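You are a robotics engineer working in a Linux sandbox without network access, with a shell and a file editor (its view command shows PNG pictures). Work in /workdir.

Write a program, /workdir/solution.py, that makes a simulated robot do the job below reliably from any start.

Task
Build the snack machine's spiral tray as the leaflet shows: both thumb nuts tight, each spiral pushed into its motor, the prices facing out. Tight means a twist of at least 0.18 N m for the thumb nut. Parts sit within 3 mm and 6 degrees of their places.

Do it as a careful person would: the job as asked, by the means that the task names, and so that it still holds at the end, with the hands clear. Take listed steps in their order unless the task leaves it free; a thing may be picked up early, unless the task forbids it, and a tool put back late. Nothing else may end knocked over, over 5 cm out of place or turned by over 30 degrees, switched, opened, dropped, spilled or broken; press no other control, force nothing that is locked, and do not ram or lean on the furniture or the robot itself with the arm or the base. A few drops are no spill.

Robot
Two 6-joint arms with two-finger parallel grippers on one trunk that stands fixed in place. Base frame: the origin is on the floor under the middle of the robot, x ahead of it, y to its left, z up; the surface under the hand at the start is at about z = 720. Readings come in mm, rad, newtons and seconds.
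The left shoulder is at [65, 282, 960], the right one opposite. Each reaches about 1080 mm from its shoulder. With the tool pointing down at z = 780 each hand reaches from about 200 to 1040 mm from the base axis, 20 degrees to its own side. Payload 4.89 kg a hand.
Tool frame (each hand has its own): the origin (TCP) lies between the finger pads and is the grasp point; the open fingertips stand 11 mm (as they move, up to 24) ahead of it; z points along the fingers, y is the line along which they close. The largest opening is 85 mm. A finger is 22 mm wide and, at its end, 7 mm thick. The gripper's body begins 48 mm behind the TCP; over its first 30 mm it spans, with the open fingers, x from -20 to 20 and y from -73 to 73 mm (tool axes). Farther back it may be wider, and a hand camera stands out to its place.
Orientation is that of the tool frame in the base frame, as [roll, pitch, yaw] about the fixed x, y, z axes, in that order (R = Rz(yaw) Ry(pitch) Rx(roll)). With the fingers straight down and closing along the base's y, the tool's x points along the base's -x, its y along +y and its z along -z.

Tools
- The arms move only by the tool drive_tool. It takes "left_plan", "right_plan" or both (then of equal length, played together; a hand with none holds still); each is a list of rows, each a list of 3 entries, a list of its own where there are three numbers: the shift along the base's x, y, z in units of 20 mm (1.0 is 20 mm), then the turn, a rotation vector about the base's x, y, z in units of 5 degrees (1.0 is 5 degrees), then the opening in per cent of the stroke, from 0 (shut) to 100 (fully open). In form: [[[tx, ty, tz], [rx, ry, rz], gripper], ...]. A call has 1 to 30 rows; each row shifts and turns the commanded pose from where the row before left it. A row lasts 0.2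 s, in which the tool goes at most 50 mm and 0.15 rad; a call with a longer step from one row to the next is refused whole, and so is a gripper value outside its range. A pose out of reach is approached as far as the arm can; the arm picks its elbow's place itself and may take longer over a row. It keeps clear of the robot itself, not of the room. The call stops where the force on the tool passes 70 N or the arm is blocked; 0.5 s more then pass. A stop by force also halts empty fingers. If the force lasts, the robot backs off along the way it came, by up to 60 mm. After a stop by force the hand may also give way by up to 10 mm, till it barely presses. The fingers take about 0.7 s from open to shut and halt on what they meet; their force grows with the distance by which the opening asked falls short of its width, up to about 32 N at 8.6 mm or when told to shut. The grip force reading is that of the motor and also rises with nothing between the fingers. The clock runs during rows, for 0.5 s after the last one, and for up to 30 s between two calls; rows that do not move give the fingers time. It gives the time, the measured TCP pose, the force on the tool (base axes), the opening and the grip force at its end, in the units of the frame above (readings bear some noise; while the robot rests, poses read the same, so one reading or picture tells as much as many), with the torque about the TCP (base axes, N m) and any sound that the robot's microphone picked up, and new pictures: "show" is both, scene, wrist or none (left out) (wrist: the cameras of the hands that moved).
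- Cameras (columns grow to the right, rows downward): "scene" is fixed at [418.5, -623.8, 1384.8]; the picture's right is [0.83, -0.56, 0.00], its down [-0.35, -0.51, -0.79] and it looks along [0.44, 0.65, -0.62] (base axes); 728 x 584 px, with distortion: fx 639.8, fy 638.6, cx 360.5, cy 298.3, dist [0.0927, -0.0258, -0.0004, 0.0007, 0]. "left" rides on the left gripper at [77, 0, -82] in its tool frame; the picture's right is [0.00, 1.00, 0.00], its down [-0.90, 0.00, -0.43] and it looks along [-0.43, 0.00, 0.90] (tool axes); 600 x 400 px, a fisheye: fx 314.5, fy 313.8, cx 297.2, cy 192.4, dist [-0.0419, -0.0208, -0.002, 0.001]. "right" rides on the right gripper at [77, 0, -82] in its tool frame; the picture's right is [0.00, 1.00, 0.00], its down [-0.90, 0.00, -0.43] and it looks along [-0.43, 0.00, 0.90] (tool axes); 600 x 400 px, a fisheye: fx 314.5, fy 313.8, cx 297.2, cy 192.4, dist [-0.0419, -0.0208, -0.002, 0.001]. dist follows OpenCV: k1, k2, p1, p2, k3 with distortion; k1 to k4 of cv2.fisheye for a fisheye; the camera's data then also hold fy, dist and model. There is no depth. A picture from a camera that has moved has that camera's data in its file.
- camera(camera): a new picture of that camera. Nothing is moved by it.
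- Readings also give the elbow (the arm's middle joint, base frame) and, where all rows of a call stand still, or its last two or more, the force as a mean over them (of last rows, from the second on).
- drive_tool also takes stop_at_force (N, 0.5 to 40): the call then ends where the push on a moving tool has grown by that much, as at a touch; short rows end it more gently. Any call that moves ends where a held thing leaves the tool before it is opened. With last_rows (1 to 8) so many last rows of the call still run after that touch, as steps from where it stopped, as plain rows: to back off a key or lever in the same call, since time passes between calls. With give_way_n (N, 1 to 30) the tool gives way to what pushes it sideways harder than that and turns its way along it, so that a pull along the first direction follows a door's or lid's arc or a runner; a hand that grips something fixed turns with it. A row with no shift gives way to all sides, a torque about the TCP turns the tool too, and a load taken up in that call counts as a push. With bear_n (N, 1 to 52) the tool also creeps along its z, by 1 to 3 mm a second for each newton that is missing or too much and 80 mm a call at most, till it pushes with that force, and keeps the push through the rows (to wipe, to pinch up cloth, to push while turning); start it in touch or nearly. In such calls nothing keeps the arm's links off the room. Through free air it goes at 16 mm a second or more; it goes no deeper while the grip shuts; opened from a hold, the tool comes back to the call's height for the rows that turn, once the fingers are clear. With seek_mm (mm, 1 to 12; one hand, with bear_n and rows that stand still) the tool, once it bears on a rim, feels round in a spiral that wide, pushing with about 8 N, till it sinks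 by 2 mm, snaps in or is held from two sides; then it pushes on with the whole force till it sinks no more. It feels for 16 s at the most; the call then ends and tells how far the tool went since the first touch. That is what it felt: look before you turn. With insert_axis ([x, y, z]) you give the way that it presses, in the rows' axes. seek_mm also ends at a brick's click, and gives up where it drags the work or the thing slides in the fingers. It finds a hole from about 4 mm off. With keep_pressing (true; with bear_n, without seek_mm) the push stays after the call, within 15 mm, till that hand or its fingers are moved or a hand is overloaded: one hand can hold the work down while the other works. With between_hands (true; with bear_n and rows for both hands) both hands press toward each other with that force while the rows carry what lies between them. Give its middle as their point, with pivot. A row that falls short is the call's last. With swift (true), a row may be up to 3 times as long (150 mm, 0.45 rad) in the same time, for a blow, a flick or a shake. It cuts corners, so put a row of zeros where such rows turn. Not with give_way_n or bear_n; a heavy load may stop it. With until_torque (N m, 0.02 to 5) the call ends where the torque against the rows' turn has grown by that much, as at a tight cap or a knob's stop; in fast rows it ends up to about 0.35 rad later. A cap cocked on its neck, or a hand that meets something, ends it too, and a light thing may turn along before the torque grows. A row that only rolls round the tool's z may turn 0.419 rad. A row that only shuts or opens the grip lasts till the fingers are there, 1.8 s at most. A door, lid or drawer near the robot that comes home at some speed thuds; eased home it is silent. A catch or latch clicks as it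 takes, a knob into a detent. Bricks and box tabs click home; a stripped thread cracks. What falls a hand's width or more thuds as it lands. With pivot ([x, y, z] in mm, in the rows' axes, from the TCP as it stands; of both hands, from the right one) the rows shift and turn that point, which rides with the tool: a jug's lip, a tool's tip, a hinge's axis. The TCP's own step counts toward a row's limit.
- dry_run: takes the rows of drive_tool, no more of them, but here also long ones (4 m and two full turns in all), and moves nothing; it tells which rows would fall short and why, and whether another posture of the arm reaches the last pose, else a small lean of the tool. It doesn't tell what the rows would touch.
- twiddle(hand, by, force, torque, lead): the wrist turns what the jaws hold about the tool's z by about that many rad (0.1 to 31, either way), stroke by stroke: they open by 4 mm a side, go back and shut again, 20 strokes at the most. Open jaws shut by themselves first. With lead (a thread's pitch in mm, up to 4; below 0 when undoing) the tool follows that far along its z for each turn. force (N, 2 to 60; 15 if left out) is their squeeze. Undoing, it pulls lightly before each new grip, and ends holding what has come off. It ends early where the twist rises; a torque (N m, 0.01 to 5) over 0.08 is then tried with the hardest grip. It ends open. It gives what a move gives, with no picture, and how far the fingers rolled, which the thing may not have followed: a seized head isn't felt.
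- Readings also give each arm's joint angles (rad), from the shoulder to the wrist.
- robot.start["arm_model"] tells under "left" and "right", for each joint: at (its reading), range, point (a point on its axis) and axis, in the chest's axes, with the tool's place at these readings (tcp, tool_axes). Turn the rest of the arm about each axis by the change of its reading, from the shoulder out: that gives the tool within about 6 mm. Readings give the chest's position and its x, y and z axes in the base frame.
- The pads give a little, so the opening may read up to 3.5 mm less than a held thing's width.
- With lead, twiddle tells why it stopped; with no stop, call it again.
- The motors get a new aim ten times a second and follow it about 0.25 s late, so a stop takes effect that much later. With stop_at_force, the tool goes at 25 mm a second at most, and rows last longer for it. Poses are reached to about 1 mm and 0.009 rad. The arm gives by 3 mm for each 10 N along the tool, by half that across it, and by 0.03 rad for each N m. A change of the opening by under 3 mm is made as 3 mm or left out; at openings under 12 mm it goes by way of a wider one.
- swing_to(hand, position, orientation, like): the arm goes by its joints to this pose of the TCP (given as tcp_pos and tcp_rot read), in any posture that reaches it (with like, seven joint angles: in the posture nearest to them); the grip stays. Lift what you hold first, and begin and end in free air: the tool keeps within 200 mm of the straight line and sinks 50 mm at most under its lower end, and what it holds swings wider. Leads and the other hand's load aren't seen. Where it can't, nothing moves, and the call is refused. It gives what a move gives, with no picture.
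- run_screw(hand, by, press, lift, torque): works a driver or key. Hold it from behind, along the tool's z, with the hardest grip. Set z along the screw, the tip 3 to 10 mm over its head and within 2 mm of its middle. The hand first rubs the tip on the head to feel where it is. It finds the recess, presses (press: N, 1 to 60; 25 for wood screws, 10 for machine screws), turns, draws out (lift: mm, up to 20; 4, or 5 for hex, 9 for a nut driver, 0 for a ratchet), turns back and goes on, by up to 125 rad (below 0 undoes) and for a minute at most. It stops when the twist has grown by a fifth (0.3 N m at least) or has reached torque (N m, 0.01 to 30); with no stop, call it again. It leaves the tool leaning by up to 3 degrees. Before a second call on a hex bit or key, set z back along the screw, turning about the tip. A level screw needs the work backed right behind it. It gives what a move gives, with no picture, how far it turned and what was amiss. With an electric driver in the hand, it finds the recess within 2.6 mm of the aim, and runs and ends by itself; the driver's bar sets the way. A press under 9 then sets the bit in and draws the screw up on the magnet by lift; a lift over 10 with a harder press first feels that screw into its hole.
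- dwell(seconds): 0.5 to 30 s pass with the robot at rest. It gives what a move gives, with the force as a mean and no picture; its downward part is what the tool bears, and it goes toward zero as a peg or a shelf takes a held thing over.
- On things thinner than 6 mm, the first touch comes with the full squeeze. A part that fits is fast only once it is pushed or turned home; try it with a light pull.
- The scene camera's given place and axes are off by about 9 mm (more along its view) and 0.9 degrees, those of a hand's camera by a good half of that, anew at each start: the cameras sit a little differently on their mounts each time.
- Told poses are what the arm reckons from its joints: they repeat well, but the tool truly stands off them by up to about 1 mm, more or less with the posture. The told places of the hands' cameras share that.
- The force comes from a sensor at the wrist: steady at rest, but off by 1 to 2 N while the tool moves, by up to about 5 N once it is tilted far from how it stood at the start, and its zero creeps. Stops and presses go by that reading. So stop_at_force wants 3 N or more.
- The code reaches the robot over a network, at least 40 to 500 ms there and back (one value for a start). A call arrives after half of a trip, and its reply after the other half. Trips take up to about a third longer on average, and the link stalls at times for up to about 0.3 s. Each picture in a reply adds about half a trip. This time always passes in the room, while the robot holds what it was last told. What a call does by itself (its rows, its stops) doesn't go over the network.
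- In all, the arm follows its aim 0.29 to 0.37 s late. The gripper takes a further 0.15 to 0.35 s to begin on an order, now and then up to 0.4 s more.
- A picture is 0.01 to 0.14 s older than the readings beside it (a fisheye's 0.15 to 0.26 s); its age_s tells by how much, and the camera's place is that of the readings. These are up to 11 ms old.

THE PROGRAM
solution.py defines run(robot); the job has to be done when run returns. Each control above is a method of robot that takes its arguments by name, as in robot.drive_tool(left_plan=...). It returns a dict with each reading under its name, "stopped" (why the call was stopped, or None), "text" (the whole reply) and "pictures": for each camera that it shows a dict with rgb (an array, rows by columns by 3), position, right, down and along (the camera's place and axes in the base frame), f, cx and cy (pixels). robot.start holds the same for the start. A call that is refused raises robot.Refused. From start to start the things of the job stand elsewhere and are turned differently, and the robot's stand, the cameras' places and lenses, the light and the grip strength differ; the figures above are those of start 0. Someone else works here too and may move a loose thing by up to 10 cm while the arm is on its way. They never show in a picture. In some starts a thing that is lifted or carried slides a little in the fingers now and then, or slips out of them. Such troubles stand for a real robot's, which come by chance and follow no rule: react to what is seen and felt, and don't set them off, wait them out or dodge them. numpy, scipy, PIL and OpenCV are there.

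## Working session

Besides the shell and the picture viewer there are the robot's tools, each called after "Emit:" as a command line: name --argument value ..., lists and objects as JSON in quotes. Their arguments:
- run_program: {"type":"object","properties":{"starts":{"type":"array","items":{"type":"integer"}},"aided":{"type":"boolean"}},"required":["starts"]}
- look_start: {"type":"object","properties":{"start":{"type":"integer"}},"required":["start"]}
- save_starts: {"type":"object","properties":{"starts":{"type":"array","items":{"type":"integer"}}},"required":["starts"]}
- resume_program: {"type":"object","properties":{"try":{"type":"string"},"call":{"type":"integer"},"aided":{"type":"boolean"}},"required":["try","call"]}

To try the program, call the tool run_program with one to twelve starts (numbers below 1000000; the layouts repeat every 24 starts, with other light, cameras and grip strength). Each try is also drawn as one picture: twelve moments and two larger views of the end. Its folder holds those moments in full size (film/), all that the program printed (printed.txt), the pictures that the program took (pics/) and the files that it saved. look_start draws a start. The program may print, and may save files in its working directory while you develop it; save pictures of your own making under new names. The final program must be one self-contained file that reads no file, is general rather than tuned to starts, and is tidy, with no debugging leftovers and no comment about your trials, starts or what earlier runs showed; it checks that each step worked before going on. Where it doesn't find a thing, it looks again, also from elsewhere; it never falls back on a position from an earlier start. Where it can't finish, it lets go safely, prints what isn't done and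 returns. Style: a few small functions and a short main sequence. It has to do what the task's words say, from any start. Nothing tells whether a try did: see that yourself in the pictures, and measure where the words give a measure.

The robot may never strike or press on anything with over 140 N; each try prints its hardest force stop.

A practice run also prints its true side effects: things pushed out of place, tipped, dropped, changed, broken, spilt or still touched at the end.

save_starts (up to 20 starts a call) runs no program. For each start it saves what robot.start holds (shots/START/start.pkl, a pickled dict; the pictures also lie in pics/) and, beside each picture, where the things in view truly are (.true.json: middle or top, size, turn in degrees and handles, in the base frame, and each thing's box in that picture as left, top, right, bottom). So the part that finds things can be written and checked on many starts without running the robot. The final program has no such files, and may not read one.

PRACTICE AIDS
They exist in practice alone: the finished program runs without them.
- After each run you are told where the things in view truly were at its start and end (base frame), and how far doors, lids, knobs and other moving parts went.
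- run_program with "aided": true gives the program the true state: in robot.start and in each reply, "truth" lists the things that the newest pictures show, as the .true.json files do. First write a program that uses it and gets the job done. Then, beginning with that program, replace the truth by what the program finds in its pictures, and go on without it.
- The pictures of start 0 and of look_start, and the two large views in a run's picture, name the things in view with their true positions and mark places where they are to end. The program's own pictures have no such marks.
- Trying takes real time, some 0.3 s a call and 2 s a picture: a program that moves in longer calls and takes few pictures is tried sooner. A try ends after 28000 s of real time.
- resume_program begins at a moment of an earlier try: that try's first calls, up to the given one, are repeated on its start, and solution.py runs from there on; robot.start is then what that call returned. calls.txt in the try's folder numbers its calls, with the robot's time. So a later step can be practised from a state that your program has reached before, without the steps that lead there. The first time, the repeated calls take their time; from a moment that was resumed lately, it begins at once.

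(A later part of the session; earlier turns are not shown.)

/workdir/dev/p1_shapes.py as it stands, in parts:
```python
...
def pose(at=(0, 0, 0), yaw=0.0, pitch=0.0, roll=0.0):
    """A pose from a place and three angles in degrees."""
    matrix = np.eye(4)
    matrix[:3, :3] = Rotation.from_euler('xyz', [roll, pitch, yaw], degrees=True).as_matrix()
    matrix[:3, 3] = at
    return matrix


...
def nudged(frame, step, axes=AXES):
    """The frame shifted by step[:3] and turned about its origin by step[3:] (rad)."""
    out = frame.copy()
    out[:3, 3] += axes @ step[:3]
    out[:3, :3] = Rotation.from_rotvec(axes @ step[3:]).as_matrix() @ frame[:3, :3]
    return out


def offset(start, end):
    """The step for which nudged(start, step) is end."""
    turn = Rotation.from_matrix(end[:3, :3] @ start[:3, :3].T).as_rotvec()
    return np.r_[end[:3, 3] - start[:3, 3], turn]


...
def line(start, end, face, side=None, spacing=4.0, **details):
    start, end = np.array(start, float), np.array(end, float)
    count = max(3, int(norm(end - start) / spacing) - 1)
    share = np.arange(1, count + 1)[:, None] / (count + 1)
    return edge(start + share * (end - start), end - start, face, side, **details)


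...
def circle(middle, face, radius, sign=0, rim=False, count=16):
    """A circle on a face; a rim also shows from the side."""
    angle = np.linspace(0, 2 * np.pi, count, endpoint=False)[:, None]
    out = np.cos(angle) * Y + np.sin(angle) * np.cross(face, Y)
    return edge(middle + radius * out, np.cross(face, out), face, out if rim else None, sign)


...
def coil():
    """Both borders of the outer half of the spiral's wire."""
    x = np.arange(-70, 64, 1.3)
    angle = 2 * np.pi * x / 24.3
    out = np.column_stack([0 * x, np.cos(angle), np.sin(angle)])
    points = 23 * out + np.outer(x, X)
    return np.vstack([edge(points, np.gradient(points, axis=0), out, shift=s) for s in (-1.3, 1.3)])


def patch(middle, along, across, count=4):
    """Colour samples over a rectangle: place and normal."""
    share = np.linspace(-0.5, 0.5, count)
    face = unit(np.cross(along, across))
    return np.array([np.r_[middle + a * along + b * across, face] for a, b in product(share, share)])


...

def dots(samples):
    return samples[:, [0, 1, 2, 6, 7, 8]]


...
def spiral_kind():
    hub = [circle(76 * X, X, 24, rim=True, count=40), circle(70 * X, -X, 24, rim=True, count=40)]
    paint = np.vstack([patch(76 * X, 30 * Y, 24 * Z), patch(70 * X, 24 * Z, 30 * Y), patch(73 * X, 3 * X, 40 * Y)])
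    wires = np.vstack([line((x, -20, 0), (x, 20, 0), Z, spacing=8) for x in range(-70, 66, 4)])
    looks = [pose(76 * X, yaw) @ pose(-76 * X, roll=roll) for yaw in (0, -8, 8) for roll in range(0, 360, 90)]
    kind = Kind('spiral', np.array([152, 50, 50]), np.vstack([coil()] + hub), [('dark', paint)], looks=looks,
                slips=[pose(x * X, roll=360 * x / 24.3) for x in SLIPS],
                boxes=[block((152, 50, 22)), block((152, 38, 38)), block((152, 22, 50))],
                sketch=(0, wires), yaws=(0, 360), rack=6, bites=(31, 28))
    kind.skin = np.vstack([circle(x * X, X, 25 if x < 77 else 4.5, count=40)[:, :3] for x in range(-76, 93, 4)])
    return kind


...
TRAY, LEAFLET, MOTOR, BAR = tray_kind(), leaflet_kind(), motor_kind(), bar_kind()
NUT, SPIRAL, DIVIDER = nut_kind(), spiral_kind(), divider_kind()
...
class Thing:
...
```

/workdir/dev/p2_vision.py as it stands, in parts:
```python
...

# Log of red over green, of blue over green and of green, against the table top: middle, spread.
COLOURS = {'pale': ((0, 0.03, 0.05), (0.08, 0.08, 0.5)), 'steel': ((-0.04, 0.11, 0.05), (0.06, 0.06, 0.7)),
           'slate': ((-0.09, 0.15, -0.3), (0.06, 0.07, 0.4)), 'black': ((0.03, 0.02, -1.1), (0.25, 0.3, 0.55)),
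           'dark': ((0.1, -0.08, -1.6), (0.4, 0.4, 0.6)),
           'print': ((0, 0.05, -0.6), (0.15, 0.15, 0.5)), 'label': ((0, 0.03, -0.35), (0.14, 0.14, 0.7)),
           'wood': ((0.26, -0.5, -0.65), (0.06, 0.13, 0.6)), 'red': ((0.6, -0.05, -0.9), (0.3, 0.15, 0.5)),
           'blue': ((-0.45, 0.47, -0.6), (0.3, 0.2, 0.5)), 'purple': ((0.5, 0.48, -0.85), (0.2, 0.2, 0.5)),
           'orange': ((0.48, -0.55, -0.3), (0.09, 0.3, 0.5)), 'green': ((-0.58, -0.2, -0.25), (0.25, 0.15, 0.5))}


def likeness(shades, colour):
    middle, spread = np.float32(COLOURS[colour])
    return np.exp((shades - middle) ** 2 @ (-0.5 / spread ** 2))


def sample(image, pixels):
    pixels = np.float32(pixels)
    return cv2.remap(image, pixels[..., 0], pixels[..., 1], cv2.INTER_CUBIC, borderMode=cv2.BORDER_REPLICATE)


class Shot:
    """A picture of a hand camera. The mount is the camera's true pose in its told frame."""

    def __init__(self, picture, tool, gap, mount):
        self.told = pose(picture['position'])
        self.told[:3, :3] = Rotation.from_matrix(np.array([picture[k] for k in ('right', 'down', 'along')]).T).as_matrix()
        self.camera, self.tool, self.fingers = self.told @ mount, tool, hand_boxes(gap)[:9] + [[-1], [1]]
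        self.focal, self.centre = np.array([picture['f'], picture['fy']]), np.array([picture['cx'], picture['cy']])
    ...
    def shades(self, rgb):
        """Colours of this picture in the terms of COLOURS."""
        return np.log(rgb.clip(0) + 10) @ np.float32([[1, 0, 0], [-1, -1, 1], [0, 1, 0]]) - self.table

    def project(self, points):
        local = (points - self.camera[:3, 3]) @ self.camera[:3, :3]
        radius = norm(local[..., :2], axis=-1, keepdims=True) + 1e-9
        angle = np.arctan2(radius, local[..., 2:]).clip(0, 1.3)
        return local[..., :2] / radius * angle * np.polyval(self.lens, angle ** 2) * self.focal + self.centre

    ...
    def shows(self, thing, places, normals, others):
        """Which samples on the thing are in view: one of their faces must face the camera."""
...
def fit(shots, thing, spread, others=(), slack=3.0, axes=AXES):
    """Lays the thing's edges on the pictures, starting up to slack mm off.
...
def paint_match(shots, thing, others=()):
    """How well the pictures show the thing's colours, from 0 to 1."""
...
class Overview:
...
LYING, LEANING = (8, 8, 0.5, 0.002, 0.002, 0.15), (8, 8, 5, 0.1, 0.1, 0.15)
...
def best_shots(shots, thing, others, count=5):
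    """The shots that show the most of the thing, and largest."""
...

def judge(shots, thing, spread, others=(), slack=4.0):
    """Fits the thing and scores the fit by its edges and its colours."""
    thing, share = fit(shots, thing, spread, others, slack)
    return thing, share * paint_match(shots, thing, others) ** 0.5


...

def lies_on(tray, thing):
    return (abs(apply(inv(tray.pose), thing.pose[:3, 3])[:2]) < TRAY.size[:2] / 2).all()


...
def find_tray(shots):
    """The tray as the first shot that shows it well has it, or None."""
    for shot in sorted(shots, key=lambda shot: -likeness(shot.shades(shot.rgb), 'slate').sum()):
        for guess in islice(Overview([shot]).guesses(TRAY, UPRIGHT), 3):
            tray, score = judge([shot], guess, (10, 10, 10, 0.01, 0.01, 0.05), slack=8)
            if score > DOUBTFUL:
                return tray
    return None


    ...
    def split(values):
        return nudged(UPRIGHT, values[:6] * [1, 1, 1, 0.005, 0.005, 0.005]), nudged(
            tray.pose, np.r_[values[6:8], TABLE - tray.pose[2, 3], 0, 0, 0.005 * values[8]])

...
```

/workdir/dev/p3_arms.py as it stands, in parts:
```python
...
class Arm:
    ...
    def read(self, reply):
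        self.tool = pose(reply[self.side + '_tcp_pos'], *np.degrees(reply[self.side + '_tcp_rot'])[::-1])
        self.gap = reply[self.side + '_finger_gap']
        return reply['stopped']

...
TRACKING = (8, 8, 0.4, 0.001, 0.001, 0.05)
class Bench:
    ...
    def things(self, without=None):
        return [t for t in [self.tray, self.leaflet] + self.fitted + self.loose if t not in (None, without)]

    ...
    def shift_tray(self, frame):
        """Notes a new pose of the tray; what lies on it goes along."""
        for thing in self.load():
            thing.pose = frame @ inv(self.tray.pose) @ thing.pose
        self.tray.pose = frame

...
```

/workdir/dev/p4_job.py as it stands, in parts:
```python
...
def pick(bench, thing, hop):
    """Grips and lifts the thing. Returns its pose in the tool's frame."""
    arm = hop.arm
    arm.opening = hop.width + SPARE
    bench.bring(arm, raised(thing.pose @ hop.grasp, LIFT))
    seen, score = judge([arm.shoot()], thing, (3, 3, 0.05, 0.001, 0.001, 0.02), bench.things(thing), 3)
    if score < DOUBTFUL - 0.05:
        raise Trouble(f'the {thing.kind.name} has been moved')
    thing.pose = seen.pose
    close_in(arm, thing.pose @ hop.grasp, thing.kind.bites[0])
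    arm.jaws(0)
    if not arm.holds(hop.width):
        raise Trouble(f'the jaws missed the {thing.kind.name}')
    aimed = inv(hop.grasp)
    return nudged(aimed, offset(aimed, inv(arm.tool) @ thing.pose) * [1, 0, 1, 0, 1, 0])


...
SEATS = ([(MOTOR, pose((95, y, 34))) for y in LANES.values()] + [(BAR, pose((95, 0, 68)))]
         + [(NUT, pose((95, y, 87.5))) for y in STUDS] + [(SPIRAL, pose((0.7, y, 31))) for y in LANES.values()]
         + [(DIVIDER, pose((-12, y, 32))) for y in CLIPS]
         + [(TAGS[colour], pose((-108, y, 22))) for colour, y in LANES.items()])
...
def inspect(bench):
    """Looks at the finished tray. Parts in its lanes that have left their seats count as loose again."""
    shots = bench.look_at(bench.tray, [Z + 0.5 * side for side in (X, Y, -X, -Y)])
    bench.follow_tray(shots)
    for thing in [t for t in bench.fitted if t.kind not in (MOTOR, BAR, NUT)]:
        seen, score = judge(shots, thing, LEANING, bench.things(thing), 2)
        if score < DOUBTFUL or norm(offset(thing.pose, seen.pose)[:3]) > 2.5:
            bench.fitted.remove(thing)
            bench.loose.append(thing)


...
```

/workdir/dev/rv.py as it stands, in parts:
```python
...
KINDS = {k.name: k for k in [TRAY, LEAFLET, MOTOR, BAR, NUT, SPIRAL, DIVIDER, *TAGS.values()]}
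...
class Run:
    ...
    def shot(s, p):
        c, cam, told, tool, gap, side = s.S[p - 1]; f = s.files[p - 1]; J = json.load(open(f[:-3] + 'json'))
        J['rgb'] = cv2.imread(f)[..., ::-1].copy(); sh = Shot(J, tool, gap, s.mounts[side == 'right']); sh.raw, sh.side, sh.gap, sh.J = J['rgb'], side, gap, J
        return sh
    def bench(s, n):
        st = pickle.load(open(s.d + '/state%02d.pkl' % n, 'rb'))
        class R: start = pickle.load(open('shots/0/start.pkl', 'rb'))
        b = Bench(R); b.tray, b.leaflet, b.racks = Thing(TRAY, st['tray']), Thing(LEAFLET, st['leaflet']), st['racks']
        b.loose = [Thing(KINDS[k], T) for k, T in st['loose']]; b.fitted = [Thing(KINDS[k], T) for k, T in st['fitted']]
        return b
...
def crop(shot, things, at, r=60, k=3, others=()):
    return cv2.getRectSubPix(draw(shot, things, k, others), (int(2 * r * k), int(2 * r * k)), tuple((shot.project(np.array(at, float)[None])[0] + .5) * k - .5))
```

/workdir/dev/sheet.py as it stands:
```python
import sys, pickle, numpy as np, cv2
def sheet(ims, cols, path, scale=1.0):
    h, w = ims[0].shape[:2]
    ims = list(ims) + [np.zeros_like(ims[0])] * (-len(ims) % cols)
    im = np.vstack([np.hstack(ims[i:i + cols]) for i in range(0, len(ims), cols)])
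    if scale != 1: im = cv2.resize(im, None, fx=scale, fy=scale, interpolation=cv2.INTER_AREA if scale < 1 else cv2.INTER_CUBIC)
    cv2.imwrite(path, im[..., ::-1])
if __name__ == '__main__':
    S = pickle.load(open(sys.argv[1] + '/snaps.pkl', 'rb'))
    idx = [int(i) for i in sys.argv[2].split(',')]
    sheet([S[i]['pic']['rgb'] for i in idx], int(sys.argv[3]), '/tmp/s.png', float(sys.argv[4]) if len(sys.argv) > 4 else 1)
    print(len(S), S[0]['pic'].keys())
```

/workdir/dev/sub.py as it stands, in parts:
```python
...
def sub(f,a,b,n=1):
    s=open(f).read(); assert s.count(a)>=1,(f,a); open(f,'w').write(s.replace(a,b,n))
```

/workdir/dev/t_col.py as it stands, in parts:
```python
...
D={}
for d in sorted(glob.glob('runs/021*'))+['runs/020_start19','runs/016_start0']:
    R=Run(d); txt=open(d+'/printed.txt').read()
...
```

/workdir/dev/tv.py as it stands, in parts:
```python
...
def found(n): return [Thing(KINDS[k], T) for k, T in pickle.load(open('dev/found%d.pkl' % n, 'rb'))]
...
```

View /tmp/s.png

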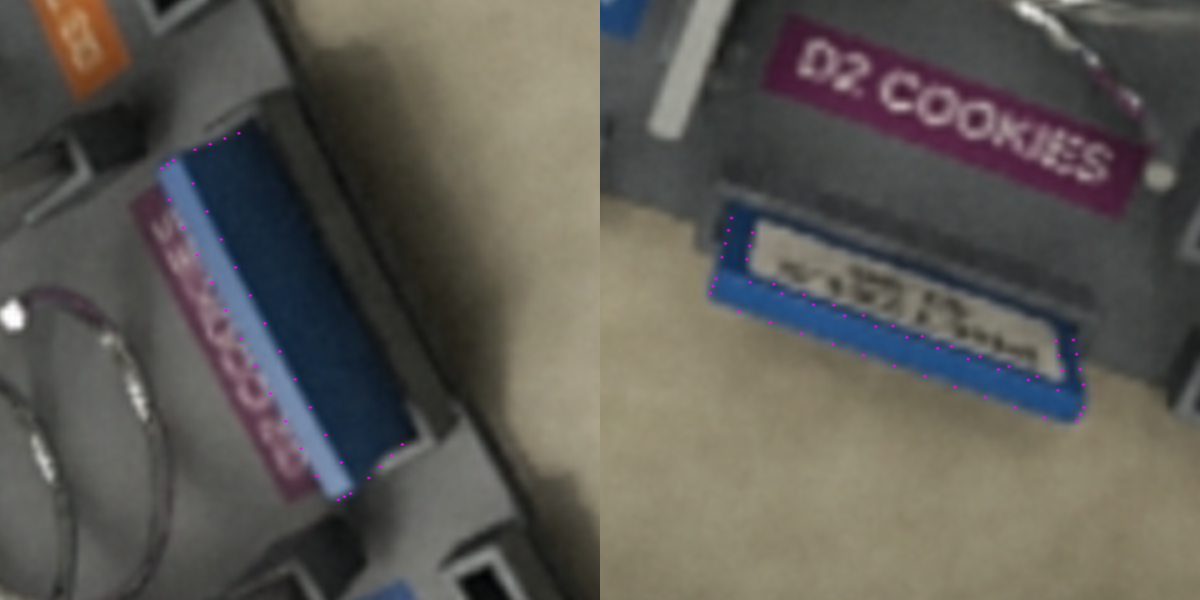

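```bash
cd /workdir && sed -n '92,124p' runs/021_start10/printed.txt | grep -v "^    [dopgsn]"| cut -c1-190; python - <<'E'
import re,glob,numpy as np
D={}
for f in glob.glob('runs/02[01]*/printed.txt'):
    t=open(f).read()
    for k,s in re.findall(r'examine \(([a-z ]+)\[.*?, ([\d.]+)\) moved',t): D.setdefault('ex '+k,[]).append(float(s))
    for k,s in re.findall(r'p\d+ ([a-z ]+) above ([\d.]+)',t): D.setdefault('ab '+k,[]).append(float(s))
for k in sorted(D): v=sorted(D[k]); print(k,len(v),v[:7],np.median(v))
E
```

```text
 377 c188 p54 sight mot 0.63 [-0.   0.3 -0.   0.  -0.   0. ]; mot 0.56 [ 2.6 -0.4 -3.9  0.1  1.1 -0.2]; tra 0.70 [ 0.1 -0.3  0.2  0.  -0.   0. ]; tra 0.64 [ 0.9 -0.7  0.7  0.  -0.   0.2] 
 378 c189 p54 settle [819.6  63.1 797.6] err [-0.2 -0.1  0.2  0.   0.1  0.1] 
 381 c190 p54 feel [ -0.   -0.  -22.2] left 4.6 F [0.  0.3 0.9] M [-9. -3.  2.] gap 27.9 
 394 c196 p56 tray tra 0.62 [ 1.7  0.4  0.9 -0.1  0.1  0. ]; tra 0.62 [ 1.6  0.4  0.9 -0.1  0.1  0. ] tray[711.4 166.8 720.9] y7.3 up1.00
 394 c196 p56 examine (motor[818.2  67.8 753.4] y6.5 up1.00, 0.58) moved [-1.8  0.5 -1.3  0.   0.  -0.8]
 394 c196 p56 === install bar [95.  0. 68.]
 405 c200 p58 tray tra 0.68 [-1.6  0.1 -0.3  0.   0.1 -0. ]; tra 0.68 [-1.5  0.1 -0.3  0.   0.1 -0. ] tray[709.9 166.9 719.7] y7.3 up1.00
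 405 c200 p58 examine (bar[715.6 167.  731.5] y5.9 up1.00, 0.33) moved [ 5.6  0.2 -0.2  0.   0.  -1.4]
Trouble: a bar is not where it was.
 437 c223 p69 tray tra 0.73 [ 0.1 -1.3  0.4 -0.1  0.  -0.1]; tra 0.73 [ 0.1 -1.3  0.4 -0.1  0.  -0.1] tray[710.  165.6 720.4] y7.2 up1.00
 452 c231 p73 survey 
    tray[710.  165.6 720.4] y7.2 up1.00
    leaflet[1050.5  190.2  719. ] y1.2 up1.00
    bar[716.1 165.6 731.8] y5.8 up1.00
    blue tag[ 879.7 -103.1  743.9] y12.2 up1.00
 452 c231 p73 === install bar [95.  0. 68.]
 472 c235 p75 tray tra 0.76 [ 0.3 -0.2 -0.3 -0.1  0.  -0.1]; tra 0.76 [ 0.3 -0.2 -0.3 -0.1  0.  -0.1] tray[710.4 165.4 719.7] y7.1 up1.00
 472 c235 p75 examine (bar[715.9 165.6 731.8] y5.9 up1.00, 0.58) moved [-0.5  0.1  0.7  0.   0.   0.1]
 472 c235 p75 plan hop 1.1 left w30 goal[95.  0. 68.] y0 tilt 0 at [-0.  -0.  20.2] 
 477 c237 p76 bar above 0.72 [ 0.2 -0.3  0.  -0.  -0.  -0. ]
 483 c241 p76 settle [716.2 165.3 767.5] err [ 0.1  0.1  0.1  0.  -0.1  0.1] 
ab bar 14 [0.56, 0.56, 0.6, 0.64, 0.71, 0.72, 0.72] 0.725
ab blue tag 6 [0.44, 0.47, 0.54, 0.56, 0.6, 0.62] 0.55
ab divider 18 [0.56, 0.57, 0.61, 0.63, 0.64, 0.66, 0.67] 0.67
ab green tag 2 [0.51, 0.68] 0.595
ab motor 35 [0.11, 0.44, 0.5, 0.5, 0.53, 0.53, 0.53] 0.61
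ab nut 14 [0.5, 0.62, 0.62, 0.62, 0.63, 0.64, 0.64] 0.645
ab orange tag 3 [0.37, 0.59, 0.64] 0.59
ab purple tag 5 [0.39, 0.5, 0.65, 0.68, 0.7] 0.65
ab spiral 41 [0.0, 0.22, 0.34, 0.38, 0.39, 0.39, 0.4] 0.49
ex bar 29 [0.33, 0.42, 0.45, 0.45, 0.48, 0.48, 0.51] 0.58
ex blue tag 17 [0.29, 0.3, 0.32, 0.32, 0.32, 0.33, 0.34] 0.47
ex divider 30 [0.53, 0.57, 0.57, 0.58, 0.59, 0.59, 0.6] 0.6799999999999999
ex green tag 2 [0.48, 0.66] 0.5700000000000001
ex motor 63 [0.47, 0.48, 0.48, 0.52, 0.52, 0.52, 0.53] 0.57
ex nut 42 [0.47, 0.48, 0.5, 0.5, 0.5, 0.5, 0.52] 0.62
ex orange tag 6 [0.33, 0.33, 0.37, 0.44, 0.51, 0.62] 0.405
ex purple tag 8 [0.44, 0.45, 0.45, 0.47, 0.49, 0.57, 0.65] 0.48
ex spiral 76 [0.28, 0.28, 0.29, 0.3, 0.3, 0.3, 0.31] 0.46
```

```bash
cd /workdir && cat > dev/exams.py <<'E'
exec(open('dev/rv.py').read())
import re
def exams(runs):
    for d in runs:
        R=Run(d); n=0; tray=None; installs=[]
        for l in open(d+'/printed.txt'):
            if m:=re.search(r'tray\[(.*?)\] y(\S+)',l): tray=pose([float(v) for v in m[1].split()],float(m[2]))
            if m:=re.search(r'=== install ([a-z ]+) \[(.*?)\]',l):
                at=np.array([float(v) for v in m[2].split()]); n=next((i for i,(k,s) in enumerate(SEATS) if k.name==m[1] and norm(s[:3,3]-at)<1),0)
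            if m:=re.search(r'p(\d+) examine \(([a-z ]+)\[(.*?)\] y(\S+) up(\S+), (\S+)\) moved \[(.*?)\]',l):
                p,kind,at,yaw,up,score,mv=int(m[1]),KINDS[m[2]],np.array([float(v) for v in m[3].split()]),float(m[4]),float(m[5]),float(m[6]),np.array([float(v) for v in m[7].split()])
                if kind is not SPIRAL and up<.9: continue
                b=R.bench(n); 
                if tray is not None: b.shift_tray(tray)
                t=Thing(kind,pose(at,yaw)); same=[o for o in b.loose if o.kind is kind]
                others=[o for o in b.things() if o not in same or (norm(o.pose[:3,3]-at)>25 and not lies_on(b.tray,o))]
                yield d,p,R,t,up,score,mv,others
E
cat > /tmp/a.py <<'E'
exec(open('dev/exams.py').read())
SPIRAL.paint=[('dark',np.vstack([circle(x*X,X,24,rim=True)[:,[0,1,2,9,10,11]] for x in (72,74)]+[dots(circle(76*X,X,15)),dots(circle(70*X,-X,12))]))]
D={}
for d,p,R,t,up,score,mv,others in exams(sorted(glob.glob('runs/021*'))+['runs/020_start19','runs/016_start0']):
    if t.kind is SPIRAL and up>-.9: continue
    for s in (R.shot(p-1),R.shot(p)):
        for colour,samples in t.kind.paint:
            seen=s.shows(t,samples[:,:3],samples[:,3:],others)[1]
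            if len(seen)>3:
                sh=s.shades(sample(s.rgb,s.project(seen)[None])[0]); D.setdefault(t.kind.name.split()[-1]+' '+colour,[]).append(sh[::3])
pickle.dump(D,open('/tmp/col2.pkl','wb'))
keys=['bar steel','divider steel','motor pale','motor red','nut black','spiral dark','tag label','tag purple']
ims=[]
for k in keys:
    im=np.full((400,300,3),255,np.uint8); v=np.vstack(D[k])
    for g in np.arange(-3,1.1,.5): cv2.line(im,(0,int(100-100*g)),(300,int(100-100*g)),(200,200,200) if g else (0,0,0))
    for c in np.arange(-.6,.7,.2): cv2.line(im,(int(150+200*c),0),(int(150+200*c),400),(200,200,200) if abs(c)>.01 else (0,0,0))
    for r,b,g in v: cv2.circle(im,(int(150+200*r),int(100-100*g)),1,(255,0,0)); cv2.circle(im,(int(150+200*b),int(100-100*g)),1,(0,0,255))
    cv2.putText(im,k,(5,20),0,.6,(0,0,0)); ims.append(im)
sheet(ims,4,'/tmp/s.png')
E
python /tmp/a.py
```

```text
(no output)
```

View /tmp/s.png

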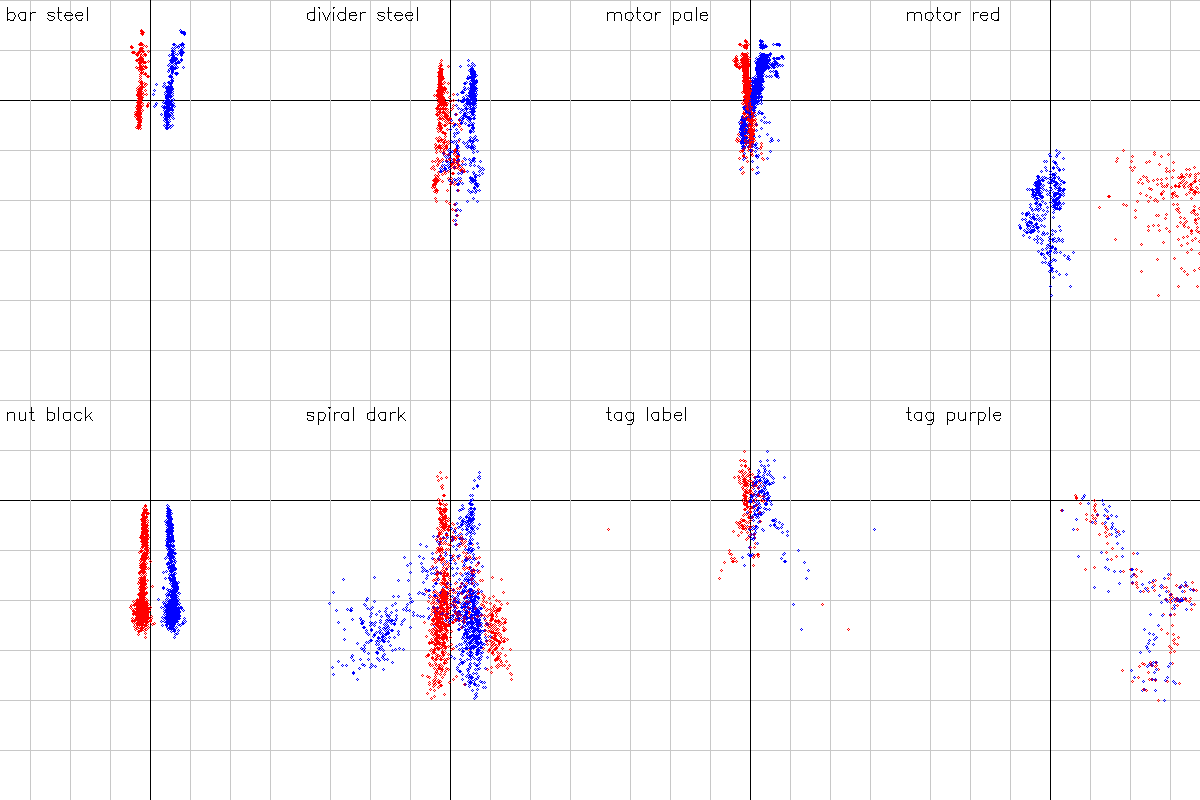

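```bash
cd /workdir && cat dev/sub.py && cp -r dev dev_bak_021 && cat > /tmp/e.py <<'E'
exec(open('dev/sub.py').read())
s=open(p2).read()
a=s.index("# Log of red over green"); b=s.index("def sample(")
s=s[:a]+'''# Log of red over green, of blue over green and of green, against the table top:
# in strong light, in the shade, and the spread round the line between these two.
COLOURS = {
    'pale': ((-0.02, 0.06, 0.35), (0.01, -0.01, -0.3), (0.07, 0.07, 0.3)),
    'steel': ((-0.05, 0.13, 0.45), (-0.03, 0.09, -0.4), (0.06, 0.06, 0.45)),
    'slate': ((-0.09, 0.15, -0.25), (-0.09, 0.15, -0.35), (0.06, 0.07, 0.4)),
    'black': ((-0.03, 0.1, -0.8), (-0.03, 0.1, -1.2), (0.2, 0.2, 0.4)),
    'dark': ((-0.03, 0.1, -1.2), (0.15, -0.2, -1.7), (0.25, 0.3, 0.45)),
    'print': ((0, 0.05, -0.5), (0, 0.05, -0.7), (0.15, 0.15, 0.45)),
    'label': ((0, 0.03, 0.1), (0, 0.03, -0.6), (0.13, 0.13, 0.5)),
    'wood': ((0.26, -0.5, -0.55), (0.26, -0.5, -0.75), (0.06, 0.13, 0.55)),
    'red': ((0.45, 0, -0.75), (0.8, -0.1, -1.3), (0.2, 0.15, 0.4)),
    'blue': ((-0.24, 0.38, -0.35), (-0.55, 0.55, -0.9), (0.16, 0.13, 0.55)),
    'purple': ((0.27, 0.3, -0.3), (0.58, 0.55, -1.3), (0.14, 0.15, 0.5)),
    'orange': ((0.35, -0.2, 0.05), (0.65, -1.25, -1.0), (0.08, 0.13, 0.45)),
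    'green': ((-0.4, -0.22, -0.15), (-0.75, -0.28, -0.45), (0.18, 0.14, 0.5)),
}


def likeness(shades, colour):
    light, shade, spread = np.float32(COLOURS[colour])
    away, course = (shades - light) / spread, (shade - light) / spread
    away -= (away @ course / (course @ course)).clip(0, 1)[..., None] * course
    return np.exp(-0.5 * np.einsum('...i,...i', away, away))


'''+s[b:]
a=s.index("def judge("); b=s.index("def lies_on(")
s=s[:a]+'''def judge(shots, thing, spread, others=(), slacks=(4,)):
    """Fits the thing and scores the fit by its edges and its colours."""
    thing, share = max((fit(shots, thing, spread, others, slack) for slack in slacks), key=lambda f: f[1])
    return thing, share * paint_match(shots, thing, others) ** 0.5


def identify(shots, guess, others):
    """Fits a thing near the guess, every way round. Returns the best fit and its score."""
    kind, shots = guess.kind, best_shots(shots, guess, others)
    spread, usual = (LEANING, 0.9) if kind is SPIRAL else (LYING, -0.9)

    def merit(found):
        return found[1] * (1 if found[0].pose[2, 2] > usual else 0.8)

    fits = [judge(shots, Thing(kind, guess.pose @ look), spread, others) for look in kind.looks]
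    best = max(fits + [judge(shots, guess, spread, others, [1.5])], key=merit)
    fits = [judge(shots, Thing(kind, best[0].pose @ slip), spread, others) for slip in kind.slips]
    thing, score = max([best] + fits, key=merit)
    leaning, better = judge(shots, thing, LEANING, others)
    return (leaning, better) if better > 1.12 * score else (thing, score)


'''+s[b:]
open(p2,'w').write(s)
sub(p2,"(10, 10, 10, 0.01, 0.01, 0.05), slack=8)","(10, 10, 10, 0.01, 0.01, 0.05), slacks=[8])")
sub(p1,"out = np.column_stack([0 * x, np.cos(angle), np.sin(angle)])","out = -np.column_stack([0 * x, np.cos(angle), np.sin(angle)])")
sub(p1,"""    paint = np.vstack([patch(76 * X, 30 * Y, 24 * Z), patch(70 * X, 24 * Z, 30 * Y), patch(73 * X, 3 * X, 40 * Y)])
""","""    paint = np.vstack([dots(circle(x * X, X, 24, rim=True, count=24)) for x in (72, 74)]
                      + [dots(circle(76 * X, X, 15, count=8)), dots(circle(70 * X, -X, 12, count=8))])
""")
sub(p1,"""def dots(samples):
    return samples[:, [0, 1, 2, 6, 7, 8]]""",'''def dots(samples):
    """Colour samples from edge samples."""
    return np.hstack([samples[:, :3], samples[:, 9:12]])''')
sub(p4,"bench.things(thing), 3)","bench.things(thing), (1.5, 3))")
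sub(p4,"LEANING, bench.things(thing), 2)","LEANING, bench.things(thing), (1, 2))")
E
python /tmp/e.py && cat > dev/t_ex.py <<'E'
exec(open('dev/exams.py').read())
D={}
for d,p,R,t,up,score,mv,others in exams(sys.argv[1:]):
    g=Thing(t.kind,nudged(t.pose,-np.r_[mv[:2],0,0,0,0]*(t.kind is not SPIRAL or up>-.9)))
    f,s=identify([R.shot(p-1),R.shot(p)],g,others); o=deg(offset(t.pose,f.pose))
    D.setdefault(t.kind.name,[]).append(s)
    if s<.45 or norm(o[:2])>1.5 or f.pose[2,2]<.9 or abs(o[5])>3 and t.kind is not NUT: print(d[5:],p,t.kind.name,t.pose[:3,3],'was %.2f up %.2f now %.2f up %.2f'%(score,up,s,f.pose[2,2]),o.round(1),flush=True)
for k in sorted(D): v=np.sort(D[k]); print(k,len(v),v[:6],np.median(v).round(2))
E
(python dev/t_ex.py runs/021_start{1,4,9} runs/016_start0 > /tmp/o1 & python dev/t_ex.py runs/021_start{10,13,19} > /tmp/o2; wait); cat /tmp/o1 /tmp/o2
```

```text
p1,p2,p3,p4='dev/p1_shapes.py','dev/p2_vision.py','dev/p3_arms.py','dev/p4_job.py'
def sub(f,a,b,n=1):
    s=open(f).read(); assert s.count(a)>=1,(f,a); open(f,'w').write(s.replace(a,b,n))
021_start1 58 bar [703.2 113.  731.8] was 0.42 up 1.00 now 0.44 up 1.00 [-0.  -0.   0.1  0.1  0.   0. ]
021_start4 114 spiral [924.4 478.9 746.4] was 0.43 up -0.00 now 0.59 up 1.00 [ 4.2  4.9  1.2 -0.6  2.8 -0.7]
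021_start9 93 spiral [713.3 114.9 751.4] was 0.41 up 0.27 now 0.50 up 1.00 [ 6.6  1.  -0.1 -5.  -0.3  0.2]
021_start9 144 spiral [1072.5  530.4  743.2] was 0.29 up 1.00 now 0.62 up 1.00 [-0.5  2.2  2.  -0.9 -0.6 -0.6]
021_start9 195 spiral [1085.9  541.   747.4] was 0.31 up 0.20 now 0.60 up 1.00 [-14.1  -8.4  -2.7  -2.2  -1.2   1.1]
021_start9 229 spiral [1072.5  530.7  744.2] was 0.30 up 0.99 now 0.58 up 1.00 [-0.6  1.7  0.8 -2.5 -1.4 -0.3]
bar 17 [0.44 0.47 0.48 0.49 0.49 0.49] 0.58
blue tag 4 [0.57 0.6  0.6  0.63] 0.6
divider 12 [0.56 0.59 0.61 0.62 0.66 0.7 ] 0.71
motor 37 [0.46 0.53 0.56 0.56 0.56 0.58] 0.62
nut 28 [0.54 0.57 0.58 0.58 0.6  0.64] 0.69
orange tag 2 [0.66 0.67] 0.66
purple tag 4 [0.59 0.66 0.7  0.71] 0.68
spiral 32 [0.47 0.49 0.49 0.49 0.5  0.5 ] 0.56
021_start10 58 bar [715.6 167.  731.5] was 0.33 up 1.00 now 0.38 up 1.00 [ 0.1  0.  -0.  -0.   0.1  0. ]
021_start10 112 spiral [706.4 205.  750.5] was 0.45 up -0.94 now 0.56 up 0.99 [-0.2 -3.3  0.5  6.1  0.4  2.2]
021_start10 168 orange tag [607.1 115.4 741. ] was 0.37 up 1.00 now 0.39 up 1.00 [ 0.   0.2 -0.1  0.   0.   0. ]
021_start13 170 blue tag [593.4 313.8 741.4] was 0.36 up 1.00 now 0.68 up 1.00 [-2.4 -0.1 -0.4 -0.  -0.  -7.1]
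021_start19 113 spiral [692.6 148.2 750.3] was 0.45 up 0.33 now 0.53 up 1.00 [ 6.8  0.4  0.7 -4.9 -0.5  0.2]
021_start19 131 spiral [708.9 163.8 750.6] was 0.46 up 0.51 now 0.51 up 1.00 [-7.9 -2.3  0.1  1.5 -0.5  0.9]
021_start19 154 spiral [729.5 170.6 752. ] was 0.46 up 0.18 now 0.51 up 1.00 [-6.2 -1.7 -0.2  0.7 -0.5 -0.5]
021_start19 177 spiral [734.  153.1 752.2] was 0.45 up 0.36 now 0.52 up 0.98 [-6.3 -0.3 -0.9 10.5 -0.5 -0.5]
021_start19 266 blue tag [813.8 151.7 742.6] was 0.34 up 1.00 now 0.68 up 1.00 [ 2.9  0.7 -0.9 -0.  -0.   5.5]
021_start19 283 blue tag [813.2 151.3 742.5] was 0.29 up 1.00 now 0.65 up 1.00 [ 3.3  1.1 -0.9 -0.  -0.   4.4]
021_start19 300 blue tag [813.6 151.5 742.6] was 0.33 up 1.00 now 0.68 up 1.00 [ 2.8  0.8 -1.1 -0.  -0.   5.3]
021_start19 317 blue tag [813.3 151.5 742.6] was 0.32 up 1.00 now 0.66 up 1.00 [ 3.3  0.9 -0.8 -0.  -0.   3.9]
021_start19 334 blue tag [813.2 151.4 742.3] was 0.30 up 1.00 now 0.63 up 1.00 [ 3.3  1.1 -0.6 -0.  -0.   3.4]
021_start19 351 blue tag [813.7 151.7 742.3] was 0.32 up 1.00 now 0.68 up 1.00 [ 2.9  0.7 -0.7  0.  -0.   5.4]
021_start19 368 blue tag [813.5 151.9 742.4] was 0.32 up 1.00 now 0.69 up 1.00 [ 2.9  0.7 -0.8  0.  -0.   6. ]
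bar 13 [0.38 0.55 0.6  0.6  0.61 0.63] 0.64
blue tag 13 [0.47 0.59 0.63 0.64 0.65 0.66] 0.68
divider 18 [0.6  0.61 0.64 0.65 0.65 0.68] 0.76
green tag 2 [0.61 0.75] 0.68
motor 26 [0.56 0.6  0.61 0.61 0.61 0.61] 0.64
nut 18 [0.53 0.59 0.6  0.64 0.67 0.67] 0.69
orange tag 4 [0.39 0.51 0.68 0.69] 0.59
purple tag 4 [0.61 0.63 0.68 0.72] 0.65
spiral 33 [0.51 0.51 0.51 0.52 0.52 0.53] 0.56
```

```bash
cd /workdir && cat > /tmp/a.py <<'E'
exec(open('dev/exams.py').read())
ims=[]
for d,p,R,t,up,score,mv,others in exams(['runs/021_start10','runs/021_start1']):
    if (d[-2:],p) in (('10',58),('10',168),('t1',58)):
        S=[R.shot(p-1),R.shot(p)]
        for s in S:
            f,q=fit([s],t,LYING,others,2); print(p,s.side,'%.2f %.2f'%(q,paint_match([s],f,others)),deg(offset(t.pose,f.pose)), fit([s],Thing(TRAY,others[0].pose),TRACKING,others,2)[0].pose[:3,3])
            ims.append(crop(s,[t],t.pose[:3,3],200 if t.kind is BAR else 66.67,1 if t.kind is BAR else 3,others)[:399,:399])
sheet(ims,3,'/tmp/s.png')
E
python /tmp/a.py
```

```text
58 right 0.50 0.73 [ 0.72  0.17  0.98 -0.03  0.07  0.07] [710.03 166.74 719.77]
58 right 0.55 0.42 [-0.35  0.1   0.69 -0.01 -0.05  0.  ] [709.7  166.96 720.11]
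168 right 0.57 0.18 [ 0.23 -0.05 -0.02  0.    0.   -0.3 ] [710.32 166.49 720.27]
168 right 0.61 0.85 [-0.13  0.29  0.18  0.01  0.   -0.26] [709.16 167.   720.14]
58 right 0.44 0.94 [ 0.38  0.3   0.62 -0.    0.09  0.13] [698.88 113.39 720.71]
58 right 0.48 0.90 [-0.39  0.04  0.63 -0.02 -0.06 -0.01] [697.41 112.9  720.64]
```

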